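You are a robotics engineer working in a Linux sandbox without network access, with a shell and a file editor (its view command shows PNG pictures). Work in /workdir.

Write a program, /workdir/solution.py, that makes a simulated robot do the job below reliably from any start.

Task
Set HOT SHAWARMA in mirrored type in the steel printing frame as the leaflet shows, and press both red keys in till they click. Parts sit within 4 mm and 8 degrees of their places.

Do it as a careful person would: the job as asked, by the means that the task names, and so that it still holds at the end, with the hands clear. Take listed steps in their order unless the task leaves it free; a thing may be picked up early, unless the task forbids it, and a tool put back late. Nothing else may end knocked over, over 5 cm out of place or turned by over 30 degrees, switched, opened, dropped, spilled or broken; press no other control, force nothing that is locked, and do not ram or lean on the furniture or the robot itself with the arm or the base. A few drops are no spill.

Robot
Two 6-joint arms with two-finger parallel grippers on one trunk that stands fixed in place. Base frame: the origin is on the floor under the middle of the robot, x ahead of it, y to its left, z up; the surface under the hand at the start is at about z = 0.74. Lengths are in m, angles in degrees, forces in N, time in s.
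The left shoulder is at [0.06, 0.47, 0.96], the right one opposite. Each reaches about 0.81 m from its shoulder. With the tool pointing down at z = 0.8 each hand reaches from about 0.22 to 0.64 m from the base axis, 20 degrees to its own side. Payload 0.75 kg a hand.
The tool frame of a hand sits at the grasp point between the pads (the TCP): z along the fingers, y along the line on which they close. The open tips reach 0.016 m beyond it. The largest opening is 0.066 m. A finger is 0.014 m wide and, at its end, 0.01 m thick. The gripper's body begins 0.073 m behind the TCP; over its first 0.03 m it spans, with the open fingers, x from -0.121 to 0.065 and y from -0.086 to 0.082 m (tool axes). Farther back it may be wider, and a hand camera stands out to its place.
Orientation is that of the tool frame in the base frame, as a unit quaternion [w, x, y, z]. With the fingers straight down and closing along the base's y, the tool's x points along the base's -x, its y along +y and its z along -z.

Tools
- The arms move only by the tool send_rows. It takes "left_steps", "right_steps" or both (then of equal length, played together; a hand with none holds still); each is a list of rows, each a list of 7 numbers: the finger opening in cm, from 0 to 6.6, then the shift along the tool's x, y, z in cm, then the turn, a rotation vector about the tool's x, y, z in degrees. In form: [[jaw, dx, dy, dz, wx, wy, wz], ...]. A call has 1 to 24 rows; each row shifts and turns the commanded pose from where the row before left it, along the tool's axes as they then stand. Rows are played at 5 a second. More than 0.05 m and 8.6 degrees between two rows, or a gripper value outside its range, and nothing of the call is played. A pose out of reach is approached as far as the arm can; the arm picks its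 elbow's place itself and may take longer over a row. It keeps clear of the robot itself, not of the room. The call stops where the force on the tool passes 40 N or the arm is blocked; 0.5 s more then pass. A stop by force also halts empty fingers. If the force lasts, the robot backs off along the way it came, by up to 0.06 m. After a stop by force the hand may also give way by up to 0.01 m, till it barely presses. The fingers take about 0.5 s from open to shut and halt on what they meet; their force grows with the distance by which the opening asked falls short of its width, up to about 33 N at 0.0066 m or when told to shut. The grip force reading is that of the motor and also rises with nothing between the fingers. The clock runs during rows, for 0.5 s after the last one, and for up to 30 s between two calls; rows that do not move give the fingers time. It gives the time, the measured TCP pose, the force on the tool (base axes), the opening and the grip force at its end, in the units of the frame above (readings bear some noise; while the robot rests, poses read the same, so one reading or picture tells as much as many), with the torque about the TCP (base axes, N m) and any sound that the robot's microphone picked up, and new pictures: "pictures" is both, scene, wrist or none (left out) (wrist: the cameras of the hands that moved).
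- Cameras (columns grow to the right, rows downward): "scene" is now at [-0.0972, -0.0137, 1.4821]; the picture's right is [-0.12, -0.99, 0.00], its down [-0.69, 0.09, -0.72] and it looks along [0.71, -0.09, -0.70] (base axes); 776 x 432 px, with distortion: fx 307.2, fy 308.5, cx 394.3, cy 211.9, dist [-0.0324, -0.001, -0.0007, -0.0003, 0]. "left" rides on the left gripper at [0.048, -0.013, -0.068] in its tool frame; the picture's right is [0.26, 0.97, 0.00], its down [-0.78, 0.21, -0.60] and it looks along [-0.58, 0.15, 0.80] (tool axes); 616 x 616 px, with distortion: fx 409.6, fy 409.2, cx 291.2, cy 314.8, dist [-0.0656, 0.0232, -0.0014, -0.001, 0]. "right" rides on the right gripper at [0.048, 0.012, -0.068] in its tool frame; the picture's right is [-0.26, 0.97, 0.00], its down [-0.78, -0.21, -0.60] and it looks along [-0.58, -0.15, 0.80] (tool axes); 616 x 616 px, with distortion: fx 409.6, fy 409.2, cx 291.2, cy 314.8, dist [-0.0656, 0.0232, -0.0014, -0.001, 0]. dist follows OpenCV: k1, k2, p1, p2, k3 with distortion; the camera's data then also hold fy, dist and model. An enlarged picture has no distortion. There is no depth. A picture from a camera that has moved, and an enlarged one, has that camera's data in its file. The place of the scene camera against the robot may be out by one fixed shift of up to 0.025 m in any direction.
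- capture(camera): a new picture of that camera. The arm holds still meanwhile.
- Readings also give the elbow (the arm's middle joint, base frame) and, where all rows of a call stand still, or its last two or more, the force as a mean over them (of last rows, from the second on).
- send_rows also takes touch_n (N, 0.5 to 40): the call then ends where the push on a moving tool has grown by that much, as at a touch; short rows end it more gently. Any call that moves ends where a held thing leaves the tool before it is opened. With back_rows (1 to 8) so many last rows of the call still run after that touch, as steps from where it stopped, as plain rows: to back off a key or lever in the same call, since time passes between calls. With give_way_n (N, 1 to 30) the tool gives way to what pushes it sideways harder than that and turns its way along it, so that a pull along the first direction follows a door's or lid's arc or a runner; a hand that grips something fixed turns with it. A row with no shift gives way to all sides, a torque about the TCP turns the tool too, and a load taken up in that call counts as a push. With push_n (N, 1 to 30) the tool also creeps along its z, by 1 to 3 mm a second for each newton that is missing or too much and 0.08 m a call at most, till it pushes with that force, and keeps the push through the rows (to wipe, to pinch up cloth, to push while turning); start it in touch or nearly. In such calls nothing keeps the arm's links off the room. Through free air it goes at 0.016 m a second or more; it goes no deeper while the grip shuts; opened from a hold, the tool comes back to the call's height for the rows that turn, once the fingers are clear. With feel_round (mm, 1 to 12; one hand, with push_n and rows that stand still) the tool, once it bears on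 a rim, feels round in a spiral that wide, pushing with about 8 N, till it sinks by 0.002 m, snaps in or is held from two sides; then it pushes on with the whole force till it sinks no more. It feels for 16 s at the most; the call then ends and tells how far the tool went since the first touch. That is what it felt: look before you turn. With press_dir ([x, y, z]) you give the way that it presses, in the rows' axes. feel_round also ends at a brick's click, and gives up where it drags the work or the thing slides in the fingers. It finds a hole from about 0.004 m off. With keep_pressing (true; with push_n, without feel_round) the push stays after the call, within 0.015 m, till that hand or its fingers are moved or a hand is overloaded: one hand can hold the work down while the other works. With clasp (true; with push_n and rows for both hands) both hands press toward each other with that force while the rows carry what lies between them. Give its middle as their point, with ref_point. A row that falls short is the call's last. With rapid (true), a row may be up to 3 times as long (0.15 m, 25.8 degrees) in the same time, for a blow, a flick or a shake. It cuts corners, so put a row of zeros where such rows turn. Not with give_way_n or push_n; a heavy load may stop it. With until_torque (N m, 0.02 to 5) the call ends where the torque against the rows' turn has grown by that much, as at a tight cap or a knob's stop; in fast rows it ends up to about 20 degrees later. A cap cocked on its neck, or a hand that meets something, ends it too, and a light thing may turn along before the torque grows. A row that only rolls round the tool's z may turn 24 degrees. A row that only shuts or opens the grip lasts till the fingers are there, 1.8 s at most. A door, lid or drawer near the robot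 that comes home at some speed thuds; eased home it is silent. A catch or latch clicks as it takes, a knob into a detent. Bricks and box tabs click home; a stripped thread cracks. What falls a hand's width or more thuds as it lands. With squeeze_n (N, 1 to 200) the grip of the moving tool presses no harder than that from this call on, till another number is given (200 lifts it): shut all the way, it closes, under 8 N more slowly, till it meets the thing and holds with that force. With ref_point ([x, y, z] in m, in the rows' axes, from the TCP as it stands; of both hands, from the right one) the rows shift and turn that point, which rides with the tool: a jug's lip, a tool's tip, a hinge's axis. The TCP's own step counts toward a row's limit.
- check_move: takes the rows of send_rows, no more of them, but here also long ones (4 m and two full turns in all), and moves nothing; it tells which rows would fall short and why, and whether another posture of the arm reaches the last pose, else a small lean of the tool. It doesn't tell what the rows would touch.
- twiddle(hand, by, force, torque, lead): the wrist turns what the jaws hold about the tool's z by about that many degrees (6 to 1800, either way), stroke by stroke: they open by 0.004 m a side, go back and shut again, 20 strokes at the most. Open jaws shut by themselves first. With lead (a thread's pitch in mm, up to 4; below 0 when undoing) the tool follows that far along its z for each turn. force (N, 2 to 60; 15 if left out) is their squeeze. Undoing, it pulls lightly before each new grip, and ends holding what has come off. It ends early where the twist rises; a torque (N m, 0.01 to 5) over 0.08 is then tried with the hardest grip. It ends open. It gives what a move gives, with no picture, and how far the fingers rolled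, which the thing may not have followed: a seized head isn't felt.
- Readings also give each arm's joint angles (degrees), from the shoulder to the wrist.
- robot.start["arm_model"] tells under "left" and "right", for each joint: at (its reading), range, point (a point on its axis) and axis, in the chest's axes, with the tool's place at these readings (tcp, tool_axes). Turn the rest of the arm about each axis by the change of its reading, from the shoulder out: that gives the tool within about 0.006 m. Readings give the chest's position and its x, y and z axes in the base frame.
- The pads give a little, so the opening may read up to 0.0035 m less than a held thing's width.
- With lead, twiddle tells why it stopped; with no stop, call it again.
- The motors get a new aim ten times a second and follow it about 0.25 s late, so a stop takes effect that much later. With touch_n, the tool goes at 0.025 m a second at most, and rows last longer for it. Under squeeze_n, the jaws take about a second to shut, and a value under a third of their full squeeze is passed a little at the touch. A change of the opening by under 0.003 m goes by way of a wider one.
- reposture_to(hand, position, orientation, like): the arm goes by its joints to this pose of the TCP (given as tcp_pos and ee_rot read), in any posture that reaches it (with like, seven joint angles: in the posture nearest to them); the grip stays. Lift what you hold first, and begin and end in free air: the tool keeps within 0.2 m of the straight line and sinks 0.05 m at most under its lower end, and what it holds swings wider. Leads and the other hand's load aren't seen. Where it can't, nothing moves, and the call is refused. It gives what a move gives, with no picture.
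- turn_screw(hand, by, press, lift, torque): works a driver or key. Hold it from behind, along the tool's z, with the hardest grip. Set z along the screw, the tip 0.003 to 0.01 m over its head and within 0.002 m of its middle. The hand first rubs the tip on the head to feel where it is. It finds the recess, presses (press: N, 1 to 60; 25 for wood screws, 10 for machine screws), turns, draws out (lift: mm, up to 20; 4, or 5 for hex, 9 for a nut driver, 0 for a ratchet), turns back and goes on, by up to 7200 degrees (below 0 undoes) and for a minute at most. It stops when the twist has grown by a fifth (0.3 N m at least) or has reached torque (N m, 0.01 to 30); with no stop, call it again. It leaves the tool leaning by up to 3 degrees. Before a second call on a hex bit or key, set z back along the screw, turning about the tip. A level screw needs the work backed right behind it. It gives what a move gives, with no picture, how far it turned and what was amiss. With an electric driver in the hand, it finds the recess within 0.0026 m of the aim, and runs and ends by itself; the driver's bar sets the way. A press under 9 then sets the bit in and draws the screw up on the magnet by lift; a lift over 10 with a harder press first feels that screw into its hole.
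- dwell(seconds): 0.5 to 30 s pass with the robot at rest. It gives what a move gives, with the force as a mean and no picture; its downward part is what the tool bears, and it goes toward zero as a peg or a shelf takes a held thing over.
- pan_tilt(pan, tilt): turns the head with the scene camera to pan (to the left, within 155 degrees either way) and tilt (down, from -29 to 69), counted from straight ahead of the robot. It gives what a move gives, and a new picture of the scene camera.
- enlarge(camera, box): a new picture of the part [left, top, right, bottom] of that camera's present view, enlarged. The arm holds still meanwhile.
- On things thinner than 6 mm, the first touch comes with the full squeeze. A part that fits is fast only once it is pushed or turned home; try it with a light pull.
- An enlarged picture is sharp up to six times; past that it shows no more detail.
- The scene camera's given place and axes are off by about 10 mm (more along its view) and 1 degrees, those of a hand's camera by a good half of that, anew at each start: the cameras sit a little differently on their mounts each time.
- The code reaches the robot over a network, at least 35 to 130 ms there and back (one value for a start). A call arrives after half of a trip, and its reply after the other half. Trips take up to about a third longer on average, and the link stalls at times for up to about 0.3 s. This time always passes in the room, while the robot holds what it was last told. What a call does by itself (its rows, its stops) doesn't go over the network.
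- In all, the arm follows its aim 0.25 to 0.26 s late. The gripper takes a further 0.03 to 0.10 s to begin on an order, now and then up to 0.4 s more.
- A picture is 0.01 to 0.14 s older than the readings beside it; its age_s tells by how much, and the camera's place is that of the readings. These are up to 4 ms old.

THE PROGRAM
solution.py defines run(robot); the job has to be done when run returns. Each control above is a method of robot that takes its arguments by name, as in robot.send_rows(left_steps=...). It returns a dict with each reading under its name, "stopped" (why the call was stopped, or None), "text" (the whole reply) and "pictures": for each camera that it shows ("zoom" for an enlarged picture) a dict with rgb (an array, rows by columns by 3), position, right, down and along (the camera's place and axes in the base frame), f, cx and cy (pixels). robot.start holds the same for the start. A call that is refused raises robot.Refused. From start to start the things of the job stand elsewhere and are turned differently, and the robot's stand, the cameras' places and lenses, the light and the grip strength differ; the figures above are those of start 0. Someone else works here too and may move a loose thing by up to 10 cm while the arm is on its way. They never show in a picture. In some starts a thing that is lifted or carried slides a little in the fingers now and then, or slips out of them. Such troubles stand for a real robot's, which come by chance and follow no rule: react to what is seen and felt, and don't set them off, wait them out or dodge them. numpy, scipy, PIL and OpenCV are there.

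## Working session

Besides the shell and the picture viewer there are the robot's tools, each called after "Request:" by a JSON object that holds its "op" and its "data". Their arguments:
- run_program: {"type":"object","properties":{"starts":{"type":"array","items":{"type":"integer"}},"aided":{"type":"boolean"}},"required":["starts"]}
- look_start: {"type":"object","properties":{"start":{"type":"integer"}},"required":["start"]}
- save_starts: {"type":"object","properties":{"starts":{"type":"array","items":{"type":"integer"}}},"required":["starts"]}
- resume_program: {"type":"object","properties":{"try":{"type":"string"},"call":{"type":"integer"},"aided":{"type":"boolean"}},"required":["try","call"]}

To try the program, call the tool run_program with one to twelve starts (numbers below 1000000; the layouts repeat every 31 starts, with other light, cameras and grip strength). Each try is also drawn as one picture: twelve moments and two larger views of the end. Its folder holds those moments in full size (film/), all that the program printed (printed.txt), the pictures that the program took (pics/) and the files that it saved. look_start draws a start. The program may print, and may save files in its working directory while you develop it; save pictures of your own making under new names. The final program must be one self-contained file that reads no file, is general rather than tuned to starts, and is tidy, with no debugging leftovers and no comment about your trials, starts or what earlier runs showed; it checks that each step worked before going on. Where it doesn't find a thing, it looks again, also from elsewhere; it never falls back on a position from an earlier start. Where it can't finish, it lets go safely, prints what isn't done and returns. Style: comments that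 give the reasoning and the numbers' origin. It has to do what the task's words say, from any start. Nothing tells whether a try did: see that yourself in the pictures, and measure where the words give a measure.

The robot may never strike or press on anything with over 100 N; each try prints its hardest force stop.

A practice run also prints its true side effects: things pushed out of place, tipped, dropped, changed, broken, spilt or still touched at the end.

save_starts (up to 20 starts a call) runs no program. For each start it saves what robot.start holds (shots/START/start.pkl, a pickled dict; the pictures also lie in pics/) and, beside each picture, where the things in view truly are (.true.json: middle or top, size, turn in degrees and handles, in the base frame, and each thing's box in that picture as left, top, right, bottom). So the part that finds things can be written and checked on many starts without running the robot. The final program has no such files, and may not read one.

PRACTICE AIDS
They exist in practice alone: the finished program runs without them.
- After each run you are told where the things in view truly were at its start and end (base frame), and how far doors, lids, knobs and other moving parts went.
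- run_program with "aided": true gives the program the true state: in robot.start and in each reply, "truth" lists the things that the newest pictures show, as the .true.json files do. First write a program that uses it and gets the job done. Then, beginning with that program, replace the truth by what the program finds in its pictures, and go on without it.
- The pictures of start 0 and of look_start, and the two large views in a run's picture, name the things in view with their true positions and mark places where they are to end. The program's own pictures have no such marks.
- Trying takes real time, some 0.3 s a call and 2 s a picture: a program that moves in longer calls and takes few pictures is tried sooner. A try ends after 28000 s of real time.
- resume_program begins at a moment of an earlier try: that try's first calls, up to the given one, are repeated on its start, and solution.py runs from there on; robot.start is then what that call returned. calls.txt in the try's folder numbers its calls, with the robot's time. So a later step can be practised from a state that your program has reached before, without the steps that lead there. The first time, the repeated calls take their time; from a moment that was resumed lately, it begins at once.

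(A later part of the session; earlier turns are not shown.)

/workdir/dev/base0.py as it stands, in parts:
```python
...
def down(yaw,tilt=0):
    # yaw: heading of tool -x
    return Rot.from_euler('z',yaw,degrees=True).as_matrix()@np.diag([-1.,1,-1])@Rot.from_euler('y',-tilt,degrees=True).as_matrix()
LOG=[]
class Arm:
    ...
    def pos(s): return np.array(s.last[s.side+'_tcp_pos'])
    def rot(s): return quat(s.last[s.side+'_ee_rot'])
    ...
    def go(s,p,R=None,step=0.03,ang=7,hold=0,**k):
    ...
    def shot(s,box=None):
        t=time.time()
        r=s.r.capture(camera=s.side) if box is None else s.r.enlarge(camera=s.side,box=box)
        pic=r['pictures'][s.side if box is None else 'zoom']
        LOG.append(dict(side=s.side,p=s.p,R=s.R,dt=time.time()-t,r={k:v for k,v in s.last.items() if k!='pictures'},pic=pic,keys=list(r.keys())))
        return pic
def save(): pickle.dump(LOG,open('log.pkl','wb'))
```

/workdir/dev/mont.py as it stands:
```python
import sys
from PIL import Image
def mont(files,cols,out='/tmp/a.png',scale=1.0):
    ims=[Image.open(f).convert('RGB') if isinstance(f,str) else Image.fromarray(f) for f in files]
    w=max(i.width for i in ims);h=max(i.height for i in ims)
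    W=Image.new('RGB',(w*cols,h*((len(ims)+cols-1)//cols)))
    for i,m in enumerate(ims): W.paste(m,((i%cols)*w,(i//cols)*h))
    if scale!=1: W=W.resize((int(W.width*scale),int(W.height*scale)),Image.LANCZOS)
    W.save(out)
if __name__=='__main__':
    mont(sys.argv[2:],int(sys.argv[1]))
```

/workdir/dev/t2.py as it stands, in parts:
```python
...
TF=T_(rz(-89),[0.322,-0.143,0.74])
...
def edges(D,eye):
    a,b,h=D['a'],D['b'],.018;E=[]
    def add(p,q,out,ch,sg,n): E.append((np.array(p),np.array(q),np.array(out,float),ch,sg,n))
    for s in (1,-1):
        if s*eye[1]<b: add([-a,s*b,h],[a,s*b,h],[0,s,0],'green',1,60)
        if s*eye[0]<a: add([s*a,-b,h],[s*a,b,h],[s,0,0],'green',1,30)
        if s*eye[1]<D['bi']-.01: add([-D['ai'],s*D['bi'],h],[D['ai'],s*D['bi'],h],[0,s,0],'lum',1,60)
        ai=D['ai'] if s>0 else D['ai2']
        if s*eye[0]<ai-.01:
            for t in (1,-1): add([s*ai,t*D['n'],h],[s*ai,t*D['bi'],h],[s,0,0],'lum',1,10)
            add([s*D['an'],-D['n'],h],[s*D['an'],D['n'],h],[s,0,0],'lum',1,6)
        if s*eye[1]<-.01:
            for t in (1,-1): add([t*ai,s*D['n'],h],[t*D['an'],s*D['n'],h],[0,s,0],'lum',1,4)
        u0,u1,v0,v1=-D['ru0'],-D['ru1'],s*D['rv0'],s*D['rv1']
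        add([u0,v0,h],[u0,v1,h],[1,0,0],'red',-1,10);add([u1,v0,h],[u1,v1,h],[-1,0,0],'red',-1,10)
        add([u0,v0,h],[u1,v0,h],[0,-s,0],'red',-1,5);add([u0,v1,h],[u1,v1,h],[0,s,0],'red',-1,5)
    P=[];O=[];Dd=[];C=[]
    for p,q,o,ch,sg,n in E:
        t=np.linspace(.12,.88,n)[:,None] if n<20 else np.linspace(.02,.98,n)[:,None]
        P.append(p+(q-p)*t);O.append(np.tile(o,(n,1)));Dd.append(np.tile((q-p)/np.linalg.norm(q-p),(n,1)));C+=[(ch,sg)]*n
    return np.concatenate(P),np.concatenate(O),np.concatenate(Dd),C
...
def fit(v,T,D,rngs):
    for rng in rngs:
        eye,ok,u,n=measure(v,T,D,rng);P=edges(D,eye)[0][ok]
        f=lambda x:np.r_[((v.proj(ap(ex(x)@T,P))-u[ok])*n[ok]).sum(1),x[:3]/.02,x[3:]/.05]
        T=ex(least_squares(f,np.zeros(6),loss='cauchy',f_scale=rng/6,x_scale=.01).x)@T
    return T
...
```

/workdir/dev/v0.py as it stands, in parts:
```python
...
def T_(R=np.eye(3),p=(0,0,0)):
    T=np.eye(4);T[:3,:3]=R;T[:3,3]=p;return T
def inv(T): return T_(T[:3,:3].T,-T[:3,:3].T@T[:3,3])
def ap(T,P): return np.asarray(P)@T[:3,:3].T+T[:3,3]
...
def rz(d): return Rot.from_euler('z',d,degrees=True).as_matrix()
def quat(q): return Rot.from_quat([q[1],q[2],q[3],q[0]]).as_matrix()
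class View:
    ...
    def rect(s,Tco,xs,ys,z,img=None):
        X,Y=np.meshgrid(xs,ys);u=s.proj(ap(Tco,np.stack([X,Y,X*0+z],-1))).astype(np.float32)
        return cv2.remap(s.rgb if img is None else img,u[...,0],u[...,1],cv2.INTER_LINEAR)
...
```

View /tmp/a.png

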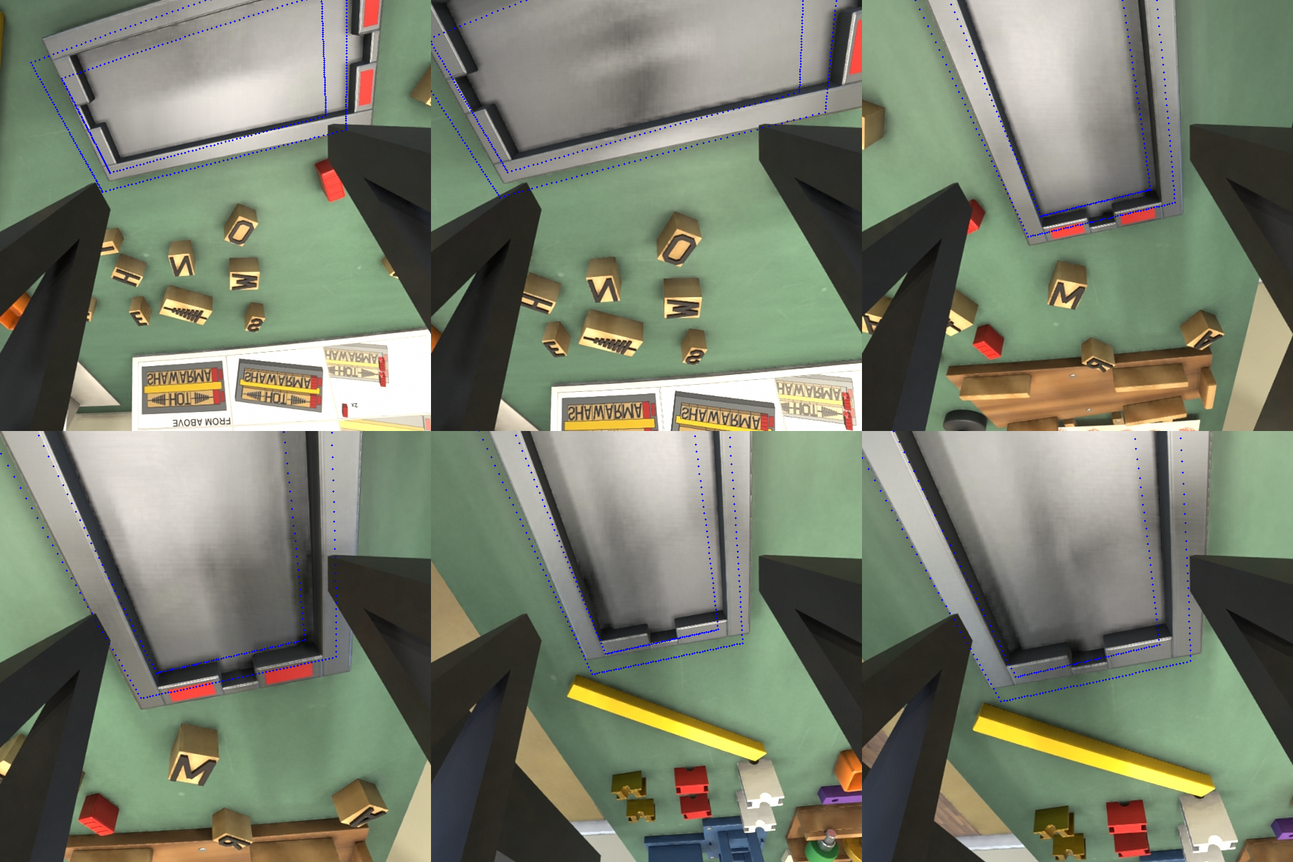

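```bash
cd /workdir/dev; sed -i "s/if s\*eye\[1\]<b:/if s*eye[1]<.053:/; s/if s\*eye\[0\]<a:/if s*eye[0]<.103:/; s/s\*eye\[1\]<D\['bi'\]-.01/s*eye[1]<.028/; s/s\*eye\[0\]<ai-.01/s*eye[0]<.078/" t2.py; rm /tmp/a.png; python3 t2.py
```

```text
{'a': 103.0, 'b': np.float64(52.79), 'ai': np.float64(89.16), 'ai2': np.float64(89.56), 'bi': np.float64(39.08), 'n': np.float64(8.46), 'an': np.float64(97.66), 'ru0': np.float64(92.49), 'ru1': np.float64(100.53), 'rv0': np.float64(12.45), 'rv1': np.float64(34.6)} 0.24490053541769857
{'a': 103.0, 'b': np.float64(52.73), 'ai': np.float64(89.75), 'ai2': np.float64(89.75), 'bi': np.float64(39.37), 'n': np.float64(8.77), 'an': np.float64(97.84), 'ru0': np.float64(92.6), 'ru1': np.float64(100.75), 'rv0': np.float64(12.55), 'rv1': np.float64(34.79)} 0.17835946755607138
{'a': 103.0, 'b': np.float64(52.7), 'ai': np.float64(89.81), 'ai2': np.float64(89.75), 'bi': np.float64(39.38), 'n': np.float64(8.85), 'an': np.float64(97.85), 'ru0': np.float64(92.6), 'ru1': np.float64(100.73), 'rv0': np.float64(12.52), 'rv1': np.float64(34.8)} 0.16684293859662475
[  7.5  -7.8 -10.4] [-1.46  1.06  2.4 ]
[ 7.1 -8.4 -9.7] [-1.33  1.01  2.45]
[ 8.  -8.6 -9.5] [-1.74  1.19  2.49]
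[ 7.8 -8.6 -9.5] [-1.75  1.04  2.47]
[ 8.6  3.1 -8.9] [-1.47  0.7   2.22]
[ 8.9  3.3 -8.9] [-1.53  0.81  2.28]
[ -2.9  -9.8 -11.7] [-2.11  1.51  2.35]
[ -2.6 -10.8 -11.2] [-1.65  1.67  2.24]
[10.1 -9.2 -8.4] [-1.99  0.83  2.19]
[10.  -8.3 -8.9] [-2.15  1.01  2.09]
[ 7.9  3.5 -8.4] [-1.49  0.61  2.06]
[ 8.1  3.3 -8.5] [-1.43  0.8   2.18]
[ -2.8 -11.3 -11. ] [-1.74  1.43  2.2 ]
[ -2.8 -10.8 -11.4] [-1.76  1.48  2.25]
```

View /tmp/a.png

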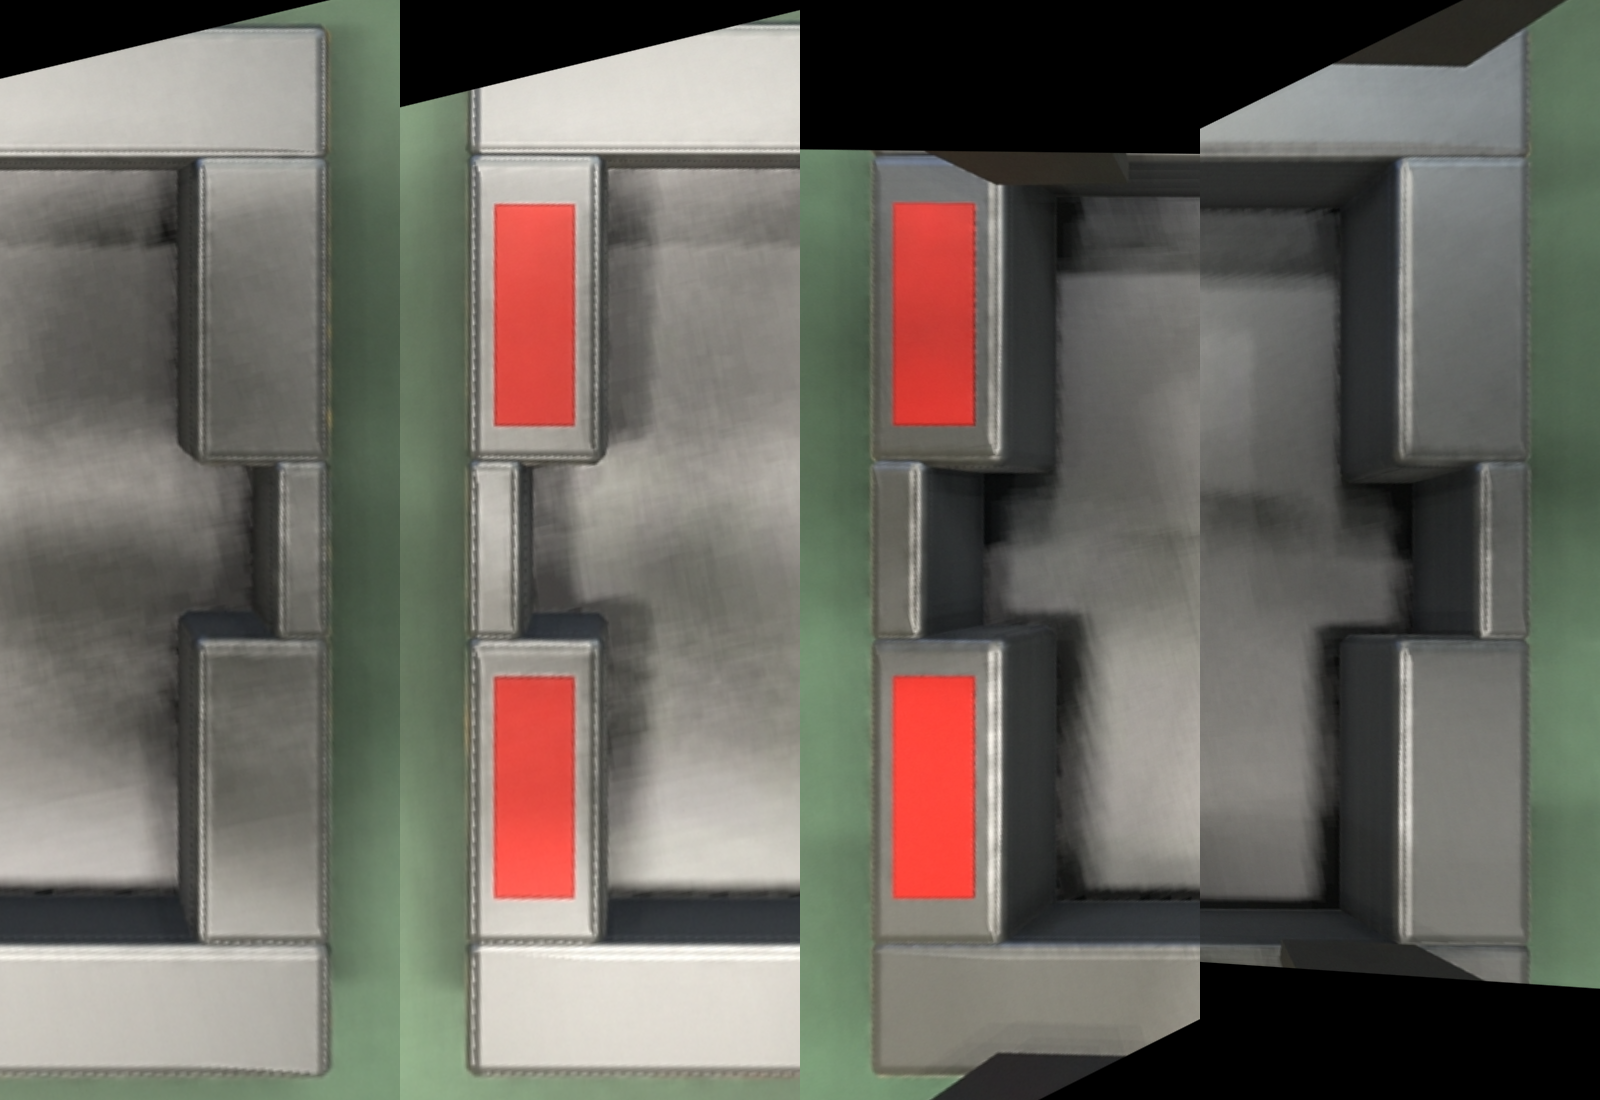

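```bash
cd /workdir/dev; cat > t3.py <<'EOF'
from v0 import *
from mont import mont
L={e['tag']:e for e in pickle.load(open('../runs/006_start0/log.pkl','rb')) if 'tag' in e}
B=dict(T=(0.442,-0.281,-179,15),H=(0.484,-0.271,-40,18),spit=(0.553,-0.226,56,55),E=(0.545,-0.29,0,14),A=(0.536,-0.355,150,20),N=(0.478,-0.21,86,19),W=(0.512,-0.152,170,27),O=(0.447,-0.146,-126,19),R=(0.353,0.122,-141,17),M=(0.359,0.012,150,24))
ims=[];out={}
for k,(x,y,yaw,w) in B.items():
    v=View(L[k]['pic'])
    Tc=v.T.copy()
    if k not in 'RM': Tc[:3,:3]=Rot.from_rotvec([-1.6,1,2.2],degrees=True).as_matrix()@Tc[:3,:3];Tc[:3,3]+=[.008,-.0085,-.0095]
    else: Tc[2,3]-=.006
    xs=np.arange(-.05,.05,.0001)
    T=inv(Tc)@T_(rz(0),[x,y,.74])
    im=v.rect(T,xs,xs,.021).astype(float)
    m=((im[...,0]>150)&(im[...,0]>im[...,2]*1.25)&(im[...,1]>120)&(im[...,0]>im[...,1])).astype(np.uint8)
    m=cv2.morphologyEx(m,cv2.MORPH_CLOSE,np.ones((15,15)))
    cs,_=cv2.findContours(m,cv2.RETR_EXTERNAL,cv2.CHAIN_APPROX_NONE);c=max(cs,key=lambda c:cv2.contourArea(cv2.convexHull(c)))
    (cx,cy),(a,b),ang=cv2.minAreaRect(c)
    if k=='E': yaw=ang if a<b else ang+90
    yy=ang+90*round((yaw-ang)/90)
    if round((yaw-ang)/90)%2: a,b=b,a
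    print(k,round(a*30/b,2),round(b/10,2),round(yy,1),yaw)
    T=T@T_(rz(yy),[cx*1e-4-.05,cy*1e-4-.05,0]);s=b/300
    gx=np.arange(-300 if k=='spit' else -150,300 if k=='spit' else 150)*1e-4*s;gy=-np.arange(-170,170)*1e-4*s
    im=v.rect(T,gx,gy,.021);out[k]=(T,im)
    im=cv2.resize(im,None,fx=1.2,fy=1.2)
    for i in range(-25,26,5):
        X=int(im.shape[1]/2+i*12);Y=int(im.shape[0]/2+i*12)
        if 0<=X<im.shape[1]: im[::3,X]=(0,0,255)
        if 0<=Y<im.shape[0]: im[Y,::3]=(0,0,255)
    if k=='spit': ims+=[im[:,:360],im[:,360:]]
    else: ims.append(im)
mont(ims,4)
pickle.dump(out,open('gl.pkl','wb'))
EOF
python3 t3.py
```

```text
T 16.69 30.27 -178.8 -179
H 18.61 30.43 -39.9 -40
spit 55.19 30.77 56.1 56
E 13.29 32.18 92.3 92.33298206329346
A 20.85 30.28 150.2 150
N 20.29 31.39 86.2 86
W 27.81 30.36 170.2 170
O 19.11 30.3 -126.2 -126
R 17.13 27.95 -145.8 -141
M 23.99 28.2 145.3 150
```

View /tmp/a.png

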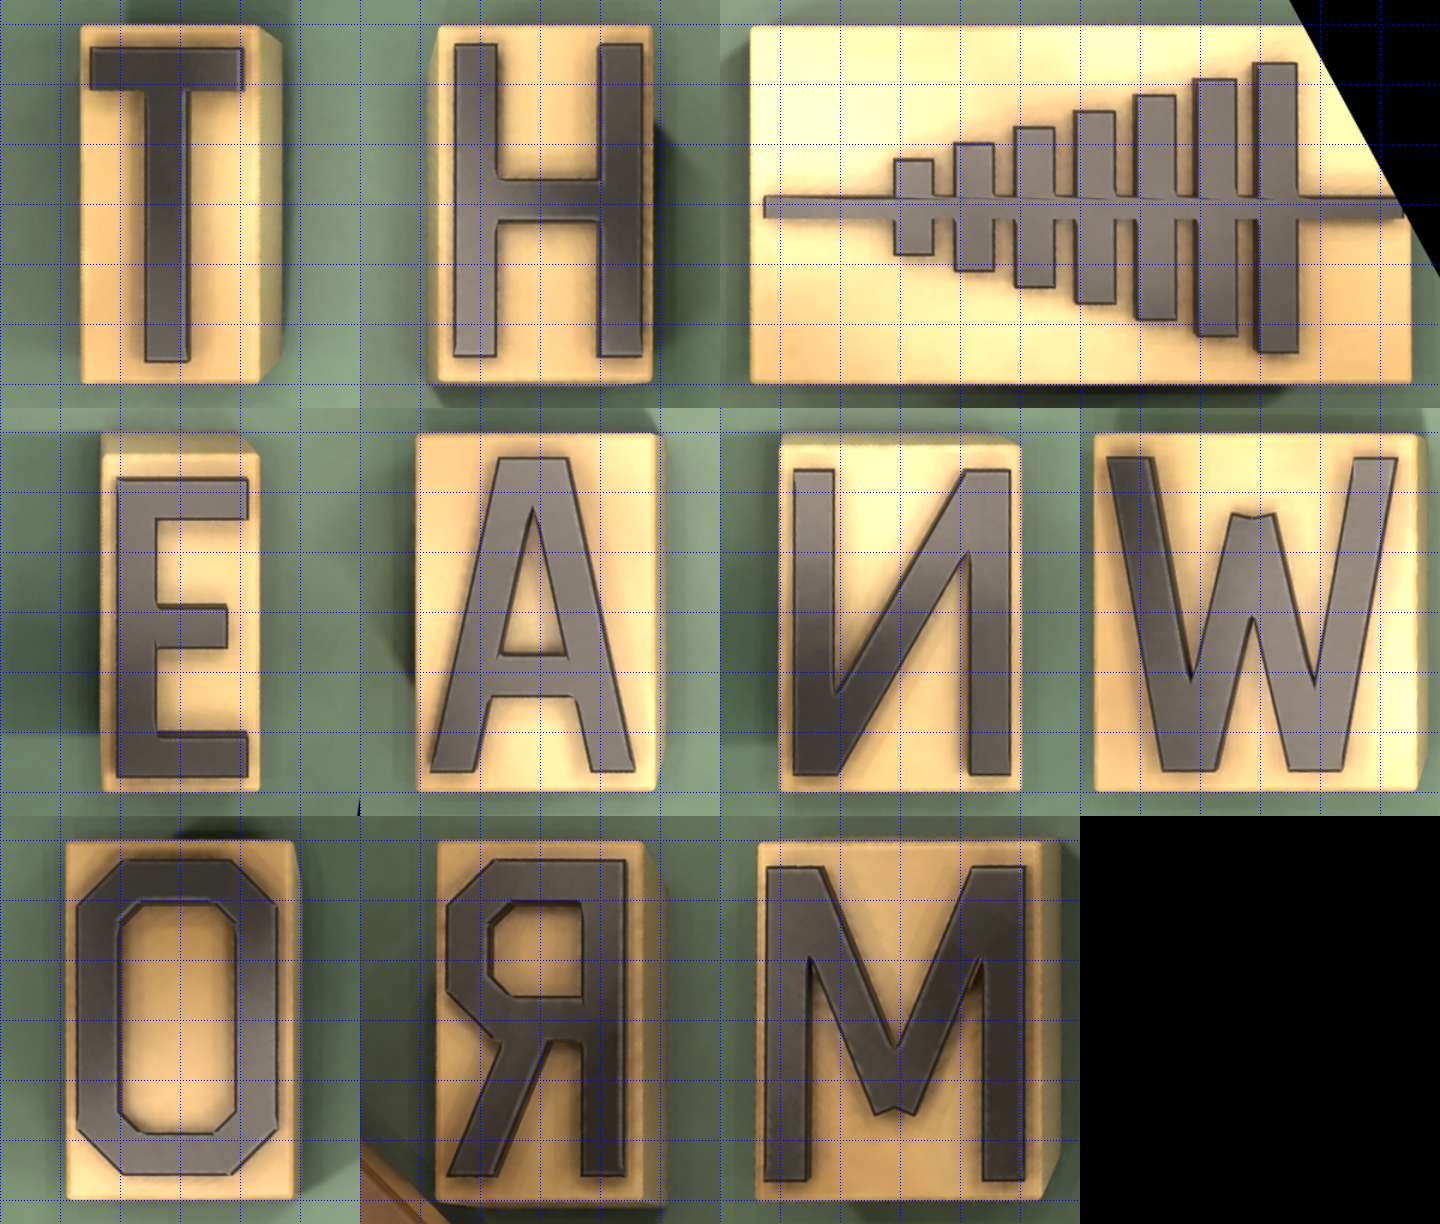

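```bash
cd /workdir/dev; cat > k0.py <<'EOF'
from v0 import *
class Kin:
    def __init__(s,start,side):
        m=start['arm_model'][side];k=[0,1,3,4,5,6]
        s.at=np.radians(np.array(m['at'])[k]);s.pt=np.array(m['point'])[k]+[0,0,.96];s.ax=np.array(m['axis'])[k];s.ax/=np.linalg.norm(s.ax,axis=1)[:,None]
        s.T0=T_(Rot.from_matrix(np.array(m['tool_axes']).T).as_matrix(),np.array(m['tcp'])+[0,0,.96])
    def fk(s,q):
        T=np.eye(4);J=[]
        for a,p,d in zip(s.ax,s.pt,q-s.at):
            J.append((T[:3,:3]@a,ap(T,p)));R=Rot.from_rotvec(a*d).as_matrix();T=T@T_(R,p-R@p)
        T=T@s.T0
        return T,np.array([np.r_[np.cross(a,T[:3,3]-p),a] for a,p in J]).T
    def ik(s,T,q):
        q=q.copy()
        for i in range(20):
            F,J=s.fk(q);e=np.r_[T[:3,3]-F[:3,3],Rot.from_matrix(T[:3,:3]@F[:3,:3].T).as_rotvec()]
            q+=np.linalg.solve(J.T@J+1e-8*np.eye(6),J.T@e)
        return q
def jq(r,side): return np.radians(np.array(r[side+'_joint angles'])[[0,1,3,4,5,6]])
def pose(r,side): return T_(quat(r[side+'_ee_rot']),r[side+'_tcp_pos'])
EOF
cat > t4.py <<'EOF'
from k0 import *
import t2
np.set_printoptions(suppress=True,linewidth=200)
st=pickle.load(open('../shots/0/start.pkl','rb'));K=Kin(st,'right')
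L=pickle.load(open('../runs/005_start0/log.pkl','rb'))
D,Ts=pickle.load(open('fr.pkl','rb'));T=Ts[-1];n=0
for e in L:
    r=e['r'];q0=jq(r,'right');P=pose(r,'right')
    if 'pic' in e:
        n+=1
        if 6<=n<=18:
            v=View(e['pic']);T=t2.fit(v,T,D,[12,5,3,2]);Tw=t2.TF@inv(T)
            M=inv(v.T)@P
            print('      true-read tcp',(1000*((Tw@M)[:3,3]-P[:3,3])).round(2),Rot.from_matrix(Tw[:3,:3]@v.T[:3,:3].T).as_rotvec(degrees=True).round(2))
        continue
    q=K.ik(P,q0);c=K.ik(T_(e['R'],e['p']),q0)
    print(r['time_s'],np.degrees(q).round(2),np.degrees(c-q).round(2),np.degrees(q-q0).round(1))
EOF
python3 t4.py
```

```text
0.8 [51.66 15.09 79.87 -0.03 86.62 51.39] [-0.01 -0.01  0.05  0.05 -0.29 -0.01] [ 0.1 -0.  -0.  -0.   0.1 -0. ]
1.6 [51.66 15.09 79.87 -0.03 86.62 51.39] [-0.01 -0.01  0.05  0.05 -0.29 -0.01] [ 0.1 -0.  -0.  -0.   0.1 -0. ]
2.3 [51.66 15.09 79.87 -0.03 86.62 51.39] [-0.01 -0.01  0.05  0.05 -0.29 -0.01] [ 0.1 -0.  -0.  -0.   0.1 -0. ]
3.6 [51.56 17.22 97.21  0.07 65.19 51.14] [-0.28  0.44  0.4  -0.04 -0.43  0.08] [-0.   0.   0.   0.1  0.1 -0.1]
4.7 [48.2  24.6  96.78  0.12 58.56 48.2 ] [ 0.03  0.72 -0.78 -0.09  0.15 -0.04] [-0.  0. -0.  0. -0. -0.]
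7.8 [ 53.41  25.87  94.64  -0.15  59.66 -35.91] [ 0.3   0.17  0.12  0.11 -0.43 -0.4 ] [ 0.   0.1 -0.1 -0.   0.1  0.1]
8.8 [ 55.06  33.45  92.23  -0.1   54.72 -34.93] [ 0.14  0.37 -0.05  0.06 -0.69  0.1 ] [-0.   0.  -0.1 -0.   0.1 -0. ]
14.2 [ 49.55  20.66 105.89   0.02  53.77 124.86] [-0.39 -0.82  0.21  0.02  0.26  0.38] [ 0.1 -0.   0.1 -0.1 -0.   0.1]
15.2 [ 48.85  19.57 106.73   0.04  53.79 137.98] [-0.28 -0.86  0.32 -0.01  0.42  0.54] [-0.  -0.  -0.1 -0.1  0.1 -0. ]
16.2 [ 46.83  22.13 112.31   0.15  44.38 136.6 ] [-0.24  0.62  0.42 -0.11  0.11 -0.08] [ 0.  -0.1  0.1 -0.1 -0.1  0.1]
      true-read tcp [ -2.62 -13.35  -9.62] [-1.73  1.52  2.23]
17.0 [ 46.73  22.42 112.27   0.33  44.35 136.29] [-0.25  0.42  0.28 -0.29  0.22  0.12] [ 0.   0.  -0.   0.1  0.1 -0.1]
      true-read tcp [ -2.43 -13.    -9.78] [-1.81  1.52  2.28]
17.8 [ 46.67  22.48 112.24   0.17  44.44 136.34] [-0.3   0.45  0.15 -0.13  0.2  -0.04] [-0.   0.1 -0.1 -0.   0.   0. ]
      true-read tcp [ -2.5  -13.08  -9.7 ] [-1.79  1.47  2.27]
18.6 [ 46.39  22.49 112.31   0.34  44.36 135.94] [-0.13  0.54 -0.09 -0.3   0.36  0.25] [-0.  -0.   0.   0.1 -0.  -0.2]
      true-read tcp [ -2.82 -13.2   -9.95] [-1.76  1.52  2.26]
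19.4 [ 46.44  22.73 112.35   0.18  44.31 136.18] [-0.28  0.39 -0.3  -0.14  0.49 -0.1 ] [ 0.  -0.1  0.1 -0.  -0.1  0.1]
      true-read tcp [ -2.68 -13.19  -9.7 ] [-1.79  1.49  2.28]
20.2 [ 46.33  22.8  112.26   0.18  44.45 136.07] [-0.28  0.42 -0.38 -0.15  0.42 -0.1 ] [ 0.  -0.  -0.  -0.1 -0.1  0.2]
      true-read tcp [ -2.64 -13.16  -9.63] [-1.79  1.5   2.27]
21.0 [ 46.23  22.82 112.04   0.35  44.65 135.77] [-0.29  0.49 -0.33 -0.31  0.3   0.1 ] [-0.1  0.  -0.1  0.   0.1 -0.1]
      true-read tcp [ -2.56 -13.3   -9.79] [-1.77  1.51  2.27]
21.8 [ 46.21  22.83 112.01   0.35  44.67 135.75] [-0.16  0.38 -0.12 -0.31  0.21  0.23] [-0.1  0.  -0.1  0.   0.1 -0.1]
      true-read tcp [ -2.56 -13.22  -9.86] [-1.78  1.51  2.26]
22.6 [ 46.27  22.8  112.07   0.18  44.53 135.93] [-0.11  0.32 -0.02 -0.15  0.27  0.16] [-0.   0.  -0.  -0.1  0.   0. ]
      true-read tcp [ -2.54 -13.34  -9.86] [-1.72  1.53  2.25]
23.4 [ 46.28  22.83 112.02   0.18  44.55 135.94] [-0.01  0.2   0.21 -0.15  0.17  0.25] [-0.   0.   0.  -0.1  0.   0. ]
      true-read tcp [ -2.63 -13.22  -9.81] [-1.81  1.49  2.28]
24.2 [ 46.28  22.84 112.02   0.18  44.53 135.94] [ 0.1   0.09  0.37 -0.15  0.11  0.36] [-0.  -0.1  0.  -0.1  0.   0. ]
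      true-read tcp [ -2.55 -13.19  -9.83] [-1.84  1.47  2.29]
25.0 [ 46.26  22.92 112.15   0.35  44.44 135.8 ] [ 0.22 -0.07  0.4  -0.31  0.13  0.61] [-0.   0.  -0.   0.   0.  -0.1]
      true-read tcp [ -2.47 -13.39  -9.66] [-1.74  1.49  2.27]
25.8 [ 46.34  22.89 112.22   0.18  44.39 136.16] [ 0.25 -0.14  0.5  -0.15  0.1   0.35] [ 0.  -0.  -0.1 -0.1 -0.   0.2]
      true-read tcp [ -2.47 -13.33  -9.6 ] [-1.77  1.52  2.28]
26.6 [ 46.45  22.83 112.36   0.18  44.32 136.27] [ 0.24  0.01  0.19 -0.15  0.26  0.35] [ 0.1  0.   0.1 -0.1  0.   0.2]
27.3 [ 46.52  22.83 112.37   0.18  44.31 136.35] [ 0.27  0.12 -0.   -0.15  0.34  0.38] [ 0.   0.  -0.  -0.1  0.   0.1]
28.1 [ 46.57  22.86 112.34   0.18  44.31 136.39] [ 0.33  0.18 -0.15 -0.15  0.42  0.44] [-0.  -0.   0.  -0.1  0.   0.1]
28.8 [ 46.76  22.85 112.33   0.18  44.33 136.42] [ 0.24  0.29 -0.31 -0.15  0.48  0.51] [ 0.1 -0.   0.  -0.1  0.   0. ]
29.6 [ 46.8   22.86 112.29   0.18  44.36 136.62] [ 0.3   0.38 -0.45 -0.14  0.53  0.41] [-0.  -0.  -0.  -0.1  0.1  0.1]
30.3 [ 46.87  22.93 112.05   0.34  44.52 136.42] [ 0.33  0.41 -0.39 -0.31  0.45  0.71] [-0.   0.  -0.   0.   0.  -0.2]
31.1 [ 46.94  22.9  112.1    0.18  44.51 136.61] [ 0.16  0.34 -0.26 -0.14  0.39  0.42] [ 0.   0.  -0.  -0.1 -0.1  0. ]
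31.8 [ 46.93  22.91 112.08   0.18  44.51 136.6 ] [ 0.07  0.23 -0.07 -0.14  0.3   0.33] [ 0.   0.  -0.  -0.1 -0.1 -0. ]
32.5 [ 46.94  22.92 112.06   0.18  44.52 136.61] [-0.04  0.12  0.13 -0.14  0.21  0.22] [ 0.   0.  -0.  -0.1  0.   0. ]
33.3 [ 46.94  22.91 112.09   0.17  44.39 136.61] [-0.15  0.04  0.28 -0.14  0.26  0.11] [ 0.   0.  -0.  -0.1 -0.1  0. ]
34.0 [ 46.94  22.93 112.06   0.17  44.41 136.61] [-0.25 -0.08  0.49 -0.14  0.16  0.01] [ 0.   0.  -0.  -0.1  0.   0. ]
34.8 [ 46.94  22.88 112.24   0.17  44.27 136.61] [-0.36 -0.13  0.48 -0.14  0.23 -0.1 ] [ 0.  -0.   0.  -0.1 -0.   0.1]
35.5 [ 46.92  22.88 112.25   0.18  44.38 136.59] [-0.33 -0.27  0.45 -0.14  0.28 -0.07] [ 0.  -0.   0.  -0.1 -0.   0.1]
36.3 [ 46.79  22.88 112.21   0.35  44.64 136.41] [-0.2  -0.41  0.46 -0.32  0.18  0.11] [-0.  -0.  -0.1  0.1  0.   0. ]
37.0 [ 46.8   22.88 112.2    0.19  44.78 136.53] [-0.21 -0.53  0.45 -0.16  0.2  -0.01] [-0.  -0.  -0.1 -0.1  0.1  0.1]
37.8 [ 46.8   22.89 112.28   0.2   44.79 136.45] [-0.21 -0.68  0.33 -0.16  0.35  0.07] [ 0.1 -0.  -0.  -0.1 -0.   0. ]
38.5 [ 46.7   22.83 112.29   0.37  45.08 136.31] [-0.11 -0.75  0.3  -0.33  0.23  0.21] [-0.   0.  -0.   0.1 -0.  -0.1]
39.3 [ 46.78  22.72 112.22   0.2   45.15 136.51] [-0.19 -0.78  0.34 -0.17  0.32  0.01] [ 0.1  0.  -0.1 -0.1  0.   0.1]
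40.0 [ 46.78  22.7  112.25   0.2   45.13 136.51] [-0.19 -0.62  0.34 -0.17  0.17  0.01] [ 0.1 -0.  -0.  -0.1  0.   0.1]
40.8 [ 46.72  22.66 112.31   0.35  44.87 136.26] [-0.13 -0.45  0.3  -0.32  0.27  0.26] [ 0.   0.1  0.   0.1 -0.  -0.1]
41.5 [ 46.71  22.61 112.39   0.35  44.74 136.25] [-0.12 -0.26  0.25 -0.32  0.24  0.27] [ 0.   0.  -0.   0.1 -0.1 -0.1]
42.3 [ 46.77  22.58 112.48   0.18  44.44 136.52] [-0.18 -0.11  0.19 -0.14  0.38  0.  ] [ 0.1 -0.   0.1 -0.1 -0.1  0.1]
43.0 [ 46.76  22.63 112.43   0.17  44.33 136.51] [-0.17 -0.02  0.27 -0.14  0.32  0.01] [ 0.1  0.   0.  -0.1  0.   0.1]
43.8 [ 46.76  22.64 112.54   0.17  44.09 136.51] [-0.17  0.11  0.18 -0.14  0.4   0.01] [ 0.1  0.  -0.1 -0.1 -0.   0.1]
45.3 [ 46.72  22.6  112.62   0.18  44.29 136.38] [-0.13  0.15  0.1  -0.15  0.21  0.14] [ 0. -0.  0. -0. -0. -0.]
46.9 [ 46.71  22.63 112.57   0.34  44.31 136.26] [-0.12  0.13  0.15 -0.31  0.19  0.26] [ 0.   0.  -0.   0.   0.1  0.1]
48.5 [ 46.73  22.66 112.56   0.19  44.63 136.38] [-0.14  0.09  0.16 -0.16 -0.14  0.14] [ 0.   0.1 -0.  -0.1  0.1  0.2]
50.1 [ 46.72  22.67 112.54   0.36  44.63 136.26] [-0.13  0.08  0.18 -0.32 -0.14  0.26] [ 0.   0.1 -0.1 -0.   0.1  0.1]
```

```bash
cd /workdir; cat dev/base0.py > solution.py; cat >> solution.py <<'EOF'
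def px(a,p):
    R=a.rot();sg=1 if a.side=='left' else -1
    c=a.pos()+R@np.array([0.048,-0.0125*sg,-0.068])
    A=R@np.array([[0.26*sg,0.97,0],[-0.78,0.21*sg,-0.6],[-0.58,0.15*sg,0.8]]).T
    q=A.T@(np.array(p)-c)
    return 409.6*q[:2]/q[2]+[291.2,314.8]
def zoom(a,p,h):
    u=np.clip(px(a,p),h,615-h)
    return a.shot([int(u[0]-h),int(u[1]-h),int(u[0]+h),int(u[1]+h)])
def run(robot):
    t0=time.time()
    arms=dict(right=Arm(robot,'right'),left=Arm(robot,'left'))
    tr=robot.start['truth']
    if isinstance(tr,dict): tr=tr.get('things',tr)
    pickle.dump(robot.start,open('start.pkl','wb'))
    F=np.array([t for t in tr if 'frame' in t['name']][0]['centre']);F[2]=0
    S=np.array([t for t in tr if 'letter s' in t['name']][0]['centre'])
    def park(a):
        sg=1 if a.side=='left' else -1
        a.go([a.p[0],a.p[1],0.95]);a.go([0.30,0.52*sg,1.02],down(0))
    for a in arms.values(): park(a)
    robot.pan_tilt(pan=0,tilt=52)
    def sc(box,tag):
        r=robot.enlarge(camera='scene',box=box) if box else robot.capture(camera='scene')
        LOG.append(dict(tag=tag,side='scene',pic=r['pictures']['zoom' if box else 'scene'],truth=r.get('truth')))
    sc(None,'scene');sc([250,150,530,307],'s3');sc([250,150,410,307],'s4');sc([370,150,530,307],'s4')
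    rng=np.random.default_rng(int(F[0]*1e4))
    for side,a in arms.items():
        sg=1 if side=='left' else -1
        sh=np.array([.06,.47*sg,.96])
        for i in range(13):
            while True:
                if i<6:
                    p=F+[rng.uniform(-.03,.06),rng.uniform(-.06,.06)+0.05*sg,rng.uniform(.81,.88)];yaw=[0,90*sg,-90*sg,45,-45,-90*sg][i]+rng.uniform(-15,15);tilt=rng.uniform(0,15)
                else:
                    p=np.array([rng.uniform(.3,.56),sg*rng.uniform(-.1,.25),rng.uniform(.83,.88)]);yaw=-sg*50+rng.uniform(-100,100);tilt=rng.choice([0,25])
                R=down(yaw,tilt)
                if np.linalg.norm(p-0.2*R[:,2]-sh)<0.59: break
                if i<6 and rng.random()<0.1: F[1]+=0.005*sg
            if i in (1,2,3,5): a.go([a.p[0],a.p[1],.86],down(-sg*45))
            a.go(p,R);a.shot();LOG[-1]['tag']='cal';LOG[-1]['truth']=a.last.get('truth')
        p=np.array([S[0]-0.01,S[1],.85])
        if np.linalg.norm(p-0.2*down(0)[:,2]-sh)<0.6:
            a.go(p,down(0));zoom(a,S,80);LOG[-1]['tag']='S'
        a.go([0.45,0.15*sg,0.86],down(-60*sg))
        for j in (6.6,4.5,2.5):
            a.jaw=j;a.go(a.p,hold=3);a.shot();LOG[-1]['tag']='finger'
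        if side=='right':
            u=robot.start['pictures']['scene']
            sc([350,60,550,260],'grip')
        a.jaw=6.6
        park(a)
    save()
    print(time.time()-t0)
EOF
```

```text
(no output)
```

Request:
{"op": "run_program", "data": {"starts": [1,9,11,13], "aided": true}}

```text
start 1: the program ran to its end; ended at 139 s after 90 calls; force stops 0; side effects: none; picture: runs/007_start1/film.png
truly, at the start (base frame, m): steel printing frame middle [0.324, -0.026, 0.749], turned -89.0 degrees; yellow spacing bar middle [0.352, -0.187, 0.746], turned 15.0 degrees; spit picture block middle [0.483, 0.144, 0.752], turned 68.0 degrees; letter h block middle [0.562, -0.23, 0.752], turned 47.0 degrees; letter o block middle [0.592, -0.01, 0.752], turned -59.0 degrees; letter t block middle [0.495, -0.166, 0.752], turned -5.0 degrees; spit picture block middle [0.283, 0.162, 0.752], turned -156.0 degrees; letter s block middle [0.424, 0.112, 0.752], turned -2.0 degrees; letter h block middle [0.538, 0.008, 0.752], turned -47.0 degrees; letter a block middle [0.566, 0.131, 0.752], turned -140.0 degrees; letter w block middle [0.414, -0.042, 0.752], turned 176.0 degrees; letter a block middle [0.57, -0.138, 0.752], turned -145.0 degrees; letter r block middle [0.632, 0.175, 0.752], turned -175.0 degrees; letter m block middle [0.475, 0.022, 0.752], turned -89.0 degrees; letter a block middle [0.373, 0.175, 0.752], turned 71.0 degrees; red locking key middle [0.416, 0.043, 0.75], turned -31.0 degrees
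truly, at the end (base frame, m): steel printing frame middle [0.324, -0.026, 0.749], turned -89.0 degrees; yellow spacing bar middle [0.352, -0.187, 0.746], turned 15.0 degrees; spit picture block middle [0.483, 0.144, 0.752], turned 68.0 degrees; letter h block middle [0.562, -0.23, 0.752], turned 47.0 degrees; letter o block middle [0.592, -0.01, 0.752], turned -59.0 degrees; letter t block middle [0.495, -0.166, 0.752], turned -5.0 degrees; spit picture block middle [0.283, 0.162, 0.752], turned -156.0 degrees; letter s block middle [0.424, 0.112, 0.752], turned -2.0 degrees; letter h block middle [0.538, 0.008, 0.752], turned -47.0 degrees; letter a block middle [0.566, 0.131, 0.752], turned -140.0 degrees; letter w block middle [0.414, -0.042, 0.752], turned 176.0 degrees; letter a block middle [0.57, -0.138, 0.752], turned -145.0 degrees; letter r block middle [0.632, 0.175, 0.752], turned -175.0 degrees; letter m block middle [0.475, 0.022, 0.752], turned -89.0 degrees; letter a block middle [0.373, 0.175, 0.752], turned 71.0 degrees; red locking key middle [0.416, 0.043, 0.75], turned -31.0 degrees
188.99673700332642

start 9: the program ran to its end; ended at 132 s after 90 calls; force stops 0; side effects: none; picture: runs/007_start9/film.png
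truly, at the start (base frame, m): steel printing frame middle [0.31, 0.005, 0.749], turned -90.0 degrees; yellow spacing bar middle [0.347, -0.17, 0.746], turned 1.0 degrees; spit picture block middle [0.554, 0.252, 0.752], turned 62.0 degrees; letter h block middle [0.41, -0.12, 0.752], turned 128.0 degrees; letter o block middle [0.451, -0.013, 0.752], turned -64.0 degrees; letter t block middle [0.253, -0.121, 0.752], turned 92.0 degrees; spit picture block middle [0.296, 0.197, 0.752], turned -113.0 degrees; letter s block middle [0.355, 0.18, 0.752], turned -117.0 degrees; letter h block middle [0.501, -0.227, 0.752], turned -21.0 degrees; letter a block middle [0.356, 0.241, 0.752], turned -41.0 degrees; letter w block middle [0.557, -0.187, 0.752], turned -49.0 degrees; letter a block middle [0.424, -0.216, 0.752], turned 62.0 degrees; letter r block middle [0.402, -0.06, 0.752], turned -78.0 degrees; letter m block middle [0.584, 0.064, 0.752], turned -165.0 degrees; letter a block middle [0.406, 0.115, 0.752], turned 133.0 degrees; red locking key middle [0.521, 0.052, 0.75], turned -156.0 degrees
truly, at the end (base frame, m): steel printing frame middle [0.31, 0.005, 0.749], turned -90.0 degrees; yellow spacing bar middle [0.347, -0.17, 0.746], turned 1.0 degrees; spit picture block middle [0.554, 0.252, 0.752], turned 62.0 degrees; letter h block middle [0.41, -0.12, 0.752], turned 128.0 degrees; letter o block middle [0.451, -0.013, 0.752], turned -64.0 degrees; letter t block middle [0.253, -0.121, 0.752], turned 92.0 degrees; spit picture block middle [0.296, 0.197, 0.752], turned -113.0 degrees; letter s block middle [0.355, 0.18, 0.752], turned -117.0 degrees; letter h block middle [0.501, -0.227, 0.752], turned -21.0 degrees; letter a block middle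 [0.356, 0.241, 0.752], turned -41.0 degrees; letter w block middle [0.557, -0.187, 0.752], turned -49.0 degrees; letter a block middle [0.424, -0.216, 0.752], turned 62.0 degrees; letter r block middle [0.402, -0.06, 0.752], turned -78.0 degrees; letter m block middle [0.584, 0.064, 0.752], turned -165.0 degrees; letter a block middle [0.406, 0.115, 0.752], turned 133.0 degrees; red locking key middle [0.521, 0.052, 0.75], turned -156.0 degrees
182.48002696037292

start 11: the program ran to its end; ended at 143 s after 90 calls; force stops 0; side effects: none; picture: runs/007_start11/film.png
truly, at the start (base frame, m): steel printing frame middle [0.285, -0.039, 0.749], turned -89.0 degrees; yellow spacing bar middle [0.32, -0.253, 0.746], turned 2.0 degrees; spit picture block middle [0.446, -0.181, 0.752], turned 178.0 degrees; letter h block middle [0.522, -0.034, 0.752], turned -140.0 degrees; letter o block middle [0.612, 0.204, 0.752], turned -74.0 degrees; letter t block middle [0.463, -0.269, 0.752], turned 24.0 degrees; spit picture block middle [0.32, 0.177, 0.752], turned -116.0 degrees; letter s block middle [0.441, -0.054, 0.752], turned 9.0 degrees; letter h block middle [0.605, -0.04, 0.752], turned 76.0 degrees; letter a block middle [0.468, 0.0, 0.752], turned -166.0 degrees; letter w block middle [0.379, -0.083, 0.752], turned 158.0 degrees; letter a block middle [0.52, -0.235, 0.752], turned -133.0 degrees; letter r block middle [0.308, -0.183, 0.752], turned 147.0 degrees; letter m block middle [0.405, 0.203, 0.752], turned -167.0 degrees; letter a block middle [0.377, 0.076, 0.752], turned -38.0 degrees; red locking key middle [0.412, -0.011, 0.75], turned 110.0 degrees
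truly, at the end (base frame, m): steel printing frame middle [0.285, -0.039, 0.749], turned -89.0 degrees; yellow spacing bar middle [0.32, -0.253, 0.746], turned 2.0 degrees; spit picture block middle [0.446, -0.181, 0.752], turned 178.0 degrees; letter h block middle [0.522, -0.034, 0.752], turned -140.0 degrees; letter o block middle [0.612, 0.204, 0.752], turned -74.0 degrees; letter t block middle [0.463, -0.269, 0.752], turned 24.0 degrees; spit picture block middle [0.32, 0.177, 0.752], turned -116.0 degrees; letter s block middle [0.441, -0.054, 0.752], turned 9.0 degrees; letter h block middle [0.605, -0.04, 0.752], turned 76.0 degrees; letter a block middle [0.468, 0.0, 0.752], turned -166.0 degrees; letter w block middle [0.379, -0.083, 0.752], turned 158.0 degrees; letter a block middle [0.52, -0.235, 0.752], turned -133.0 degrees; letter r block middle [0.308, -0.183, 0.752], turned 147.0 degrees; letter m block middle [0.405, 0.203, 0.752], turned -167.0 degrees; letter a block middle [0.377, 0.076, 0.752], turned -38.0 degrees; red locking key middle [0.412, -0.011, 0.75], turned 110.0 degrees
188.8275227546692

start 13: the program ran to its end; ended at 135 s after 90 calls; force stops 0; side effects: none; picture: runs/007_start13/film.png
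truly, at the start (base frame, m): steel printing frame middle [0.271, -0.135, 0.749], turned -93.0 degrees; yellow spacing bar middle [0.376, -0.279, 0.746], turned -5.0 degrees; spit picture block middle [0.382, 0.065, 0.752], turned 27.0 degrees; letter h block middle [0.415, -0.203, 0.752], turned -94.0 degrees; letter o block middle [0.468, -0.066, 0.752], turned -92.0 degrees; letter t block middle [0.582, -0.37, 0.752], turned 116.0 degrees; spit picture block middle [0.582, 0.134, 0.752], turned 120.0 degrees; letter s block middle [0.52, -0.354, 0.752], turned 141.0 degrees; letter h block middle [0.408, 0.011, 0.752], turned 79.0 degrees; letter a block middle [0.486, -0.018, 0.752], turned 143.0 degrees; letter w block middle [0.579, 0.023, 0.752], turned -175.0 degrees; letter a block middle [0.467, -0.385, 0.752], turned -135.0 degrees; letter r block middle [0.517, -0.166, 0.752], turned -92.0 degrees; letter m block middle [0.538, -0.238, 0.752], turned 178.0 degrees; letter a block middle [0.276, 0.09, 0.752], turned -94.0 degrees; red locking key middle [0.614, -0.048, 0.75], turned -2.0 degrees
truly, at the end (base frame, m): steel printing frame middle [0.271, -0.135, 0.749], turned -93.0 degrees; yellow spacing bar middle [0.376, -0.279, 0.746], turned -5.0 degrees; spit picture block middle [0.382, 0.065, 0.752], turned 27.0 degrees; letter h block middle [0.415, -0.203, 0.752], turned -94.0 degrees; letter o block middle [0.468, -0.066, 0.752], turned -92.0 degrees; letter t block middle [0.582, -0.37, 0.752], turned 116.0 degrees; spit picture block middle [0.582, 0.134, 0.752], turned 120.0 degrees; letter s block middle [0.52, -0.354, 0.752], turned 141.0 degrees; letter h block middle [0.408, 0.011, 0.752], turned 79.0 degrees; letter a block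 middle [0.486, -0.018, 0.752], turned 143.0 degrees; letter w block middle [0.579, 0.023, 0.752], turned -175.0 degrees; letter a block middle [0.467, -0.385, 0.752], turned -135.0 degrees; letter r block middle [0.517, -0.166, 0.752], turned -92.0 degrees; letter m block middle [0.538, -0.238, 0.752], turned 178.0 degrees; letter a block middle [0.276, 0.09, 0.752], turned -94.0 degrees; red locking key middle [0.614, -0.048, 0.75], turned -2.0 degrees
185.01194024085999
```

```bash
cd /workdir; ls -d runs/*; df -h . | tail -1
```

```text
runs/002_start1
runs/003_start0
runs/004_start0
runs/005_start0
runs/006_start0
runs/007_start1
runs/007_start11
runs/007_start13
runs/007_start9
/dev/vda        252G  1.8G   80G   3% /
```

```bash
cd /workdir/dev; cat > t5.py <<'EOF'
from v0 import *
from mont import mont
L=pickle.load(open('../runs/007_start1/log.pkl','rb'))
print([ (e['side'][0],e['tag']) for e in L if 'tag' in e and e['tag']!='cal'])
g=lambda t:[e['pic']['rgb'] for e in L if e.get('tag')==t]
mont(g('S')[:1]+g('finger')[:3]+g('finger')[3:5],3,scale=.8)
mont(g('scene')+g('s3')+g('s4')[:1]+g('grip'),2,out='/tmp/b.png')
e=[e for e in L if e.get('tag')=='S'][0]
v=View(e['pic']);xs=np.arange(-.04,.04,.0001)
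im=v.rect(inv(v.T)@T_(rz(-2),[.424,.112,.74]),xs,-xs,.022)
cv2.imwrite('/tmp/c.png',im[...,::-1])
EOF
python3 t5.py
```

```text
[('s', 'scene'), ('s', 's3'), ('s', 's4'), ('s', 's4'), ('r', 'finger'), ('r', 'finger'), ('r', 'finger'), ('s', 'grip'), ('l', 'S'), ('l', 'finger'), ('l', 'finger'), ('l', 'finger')]
```

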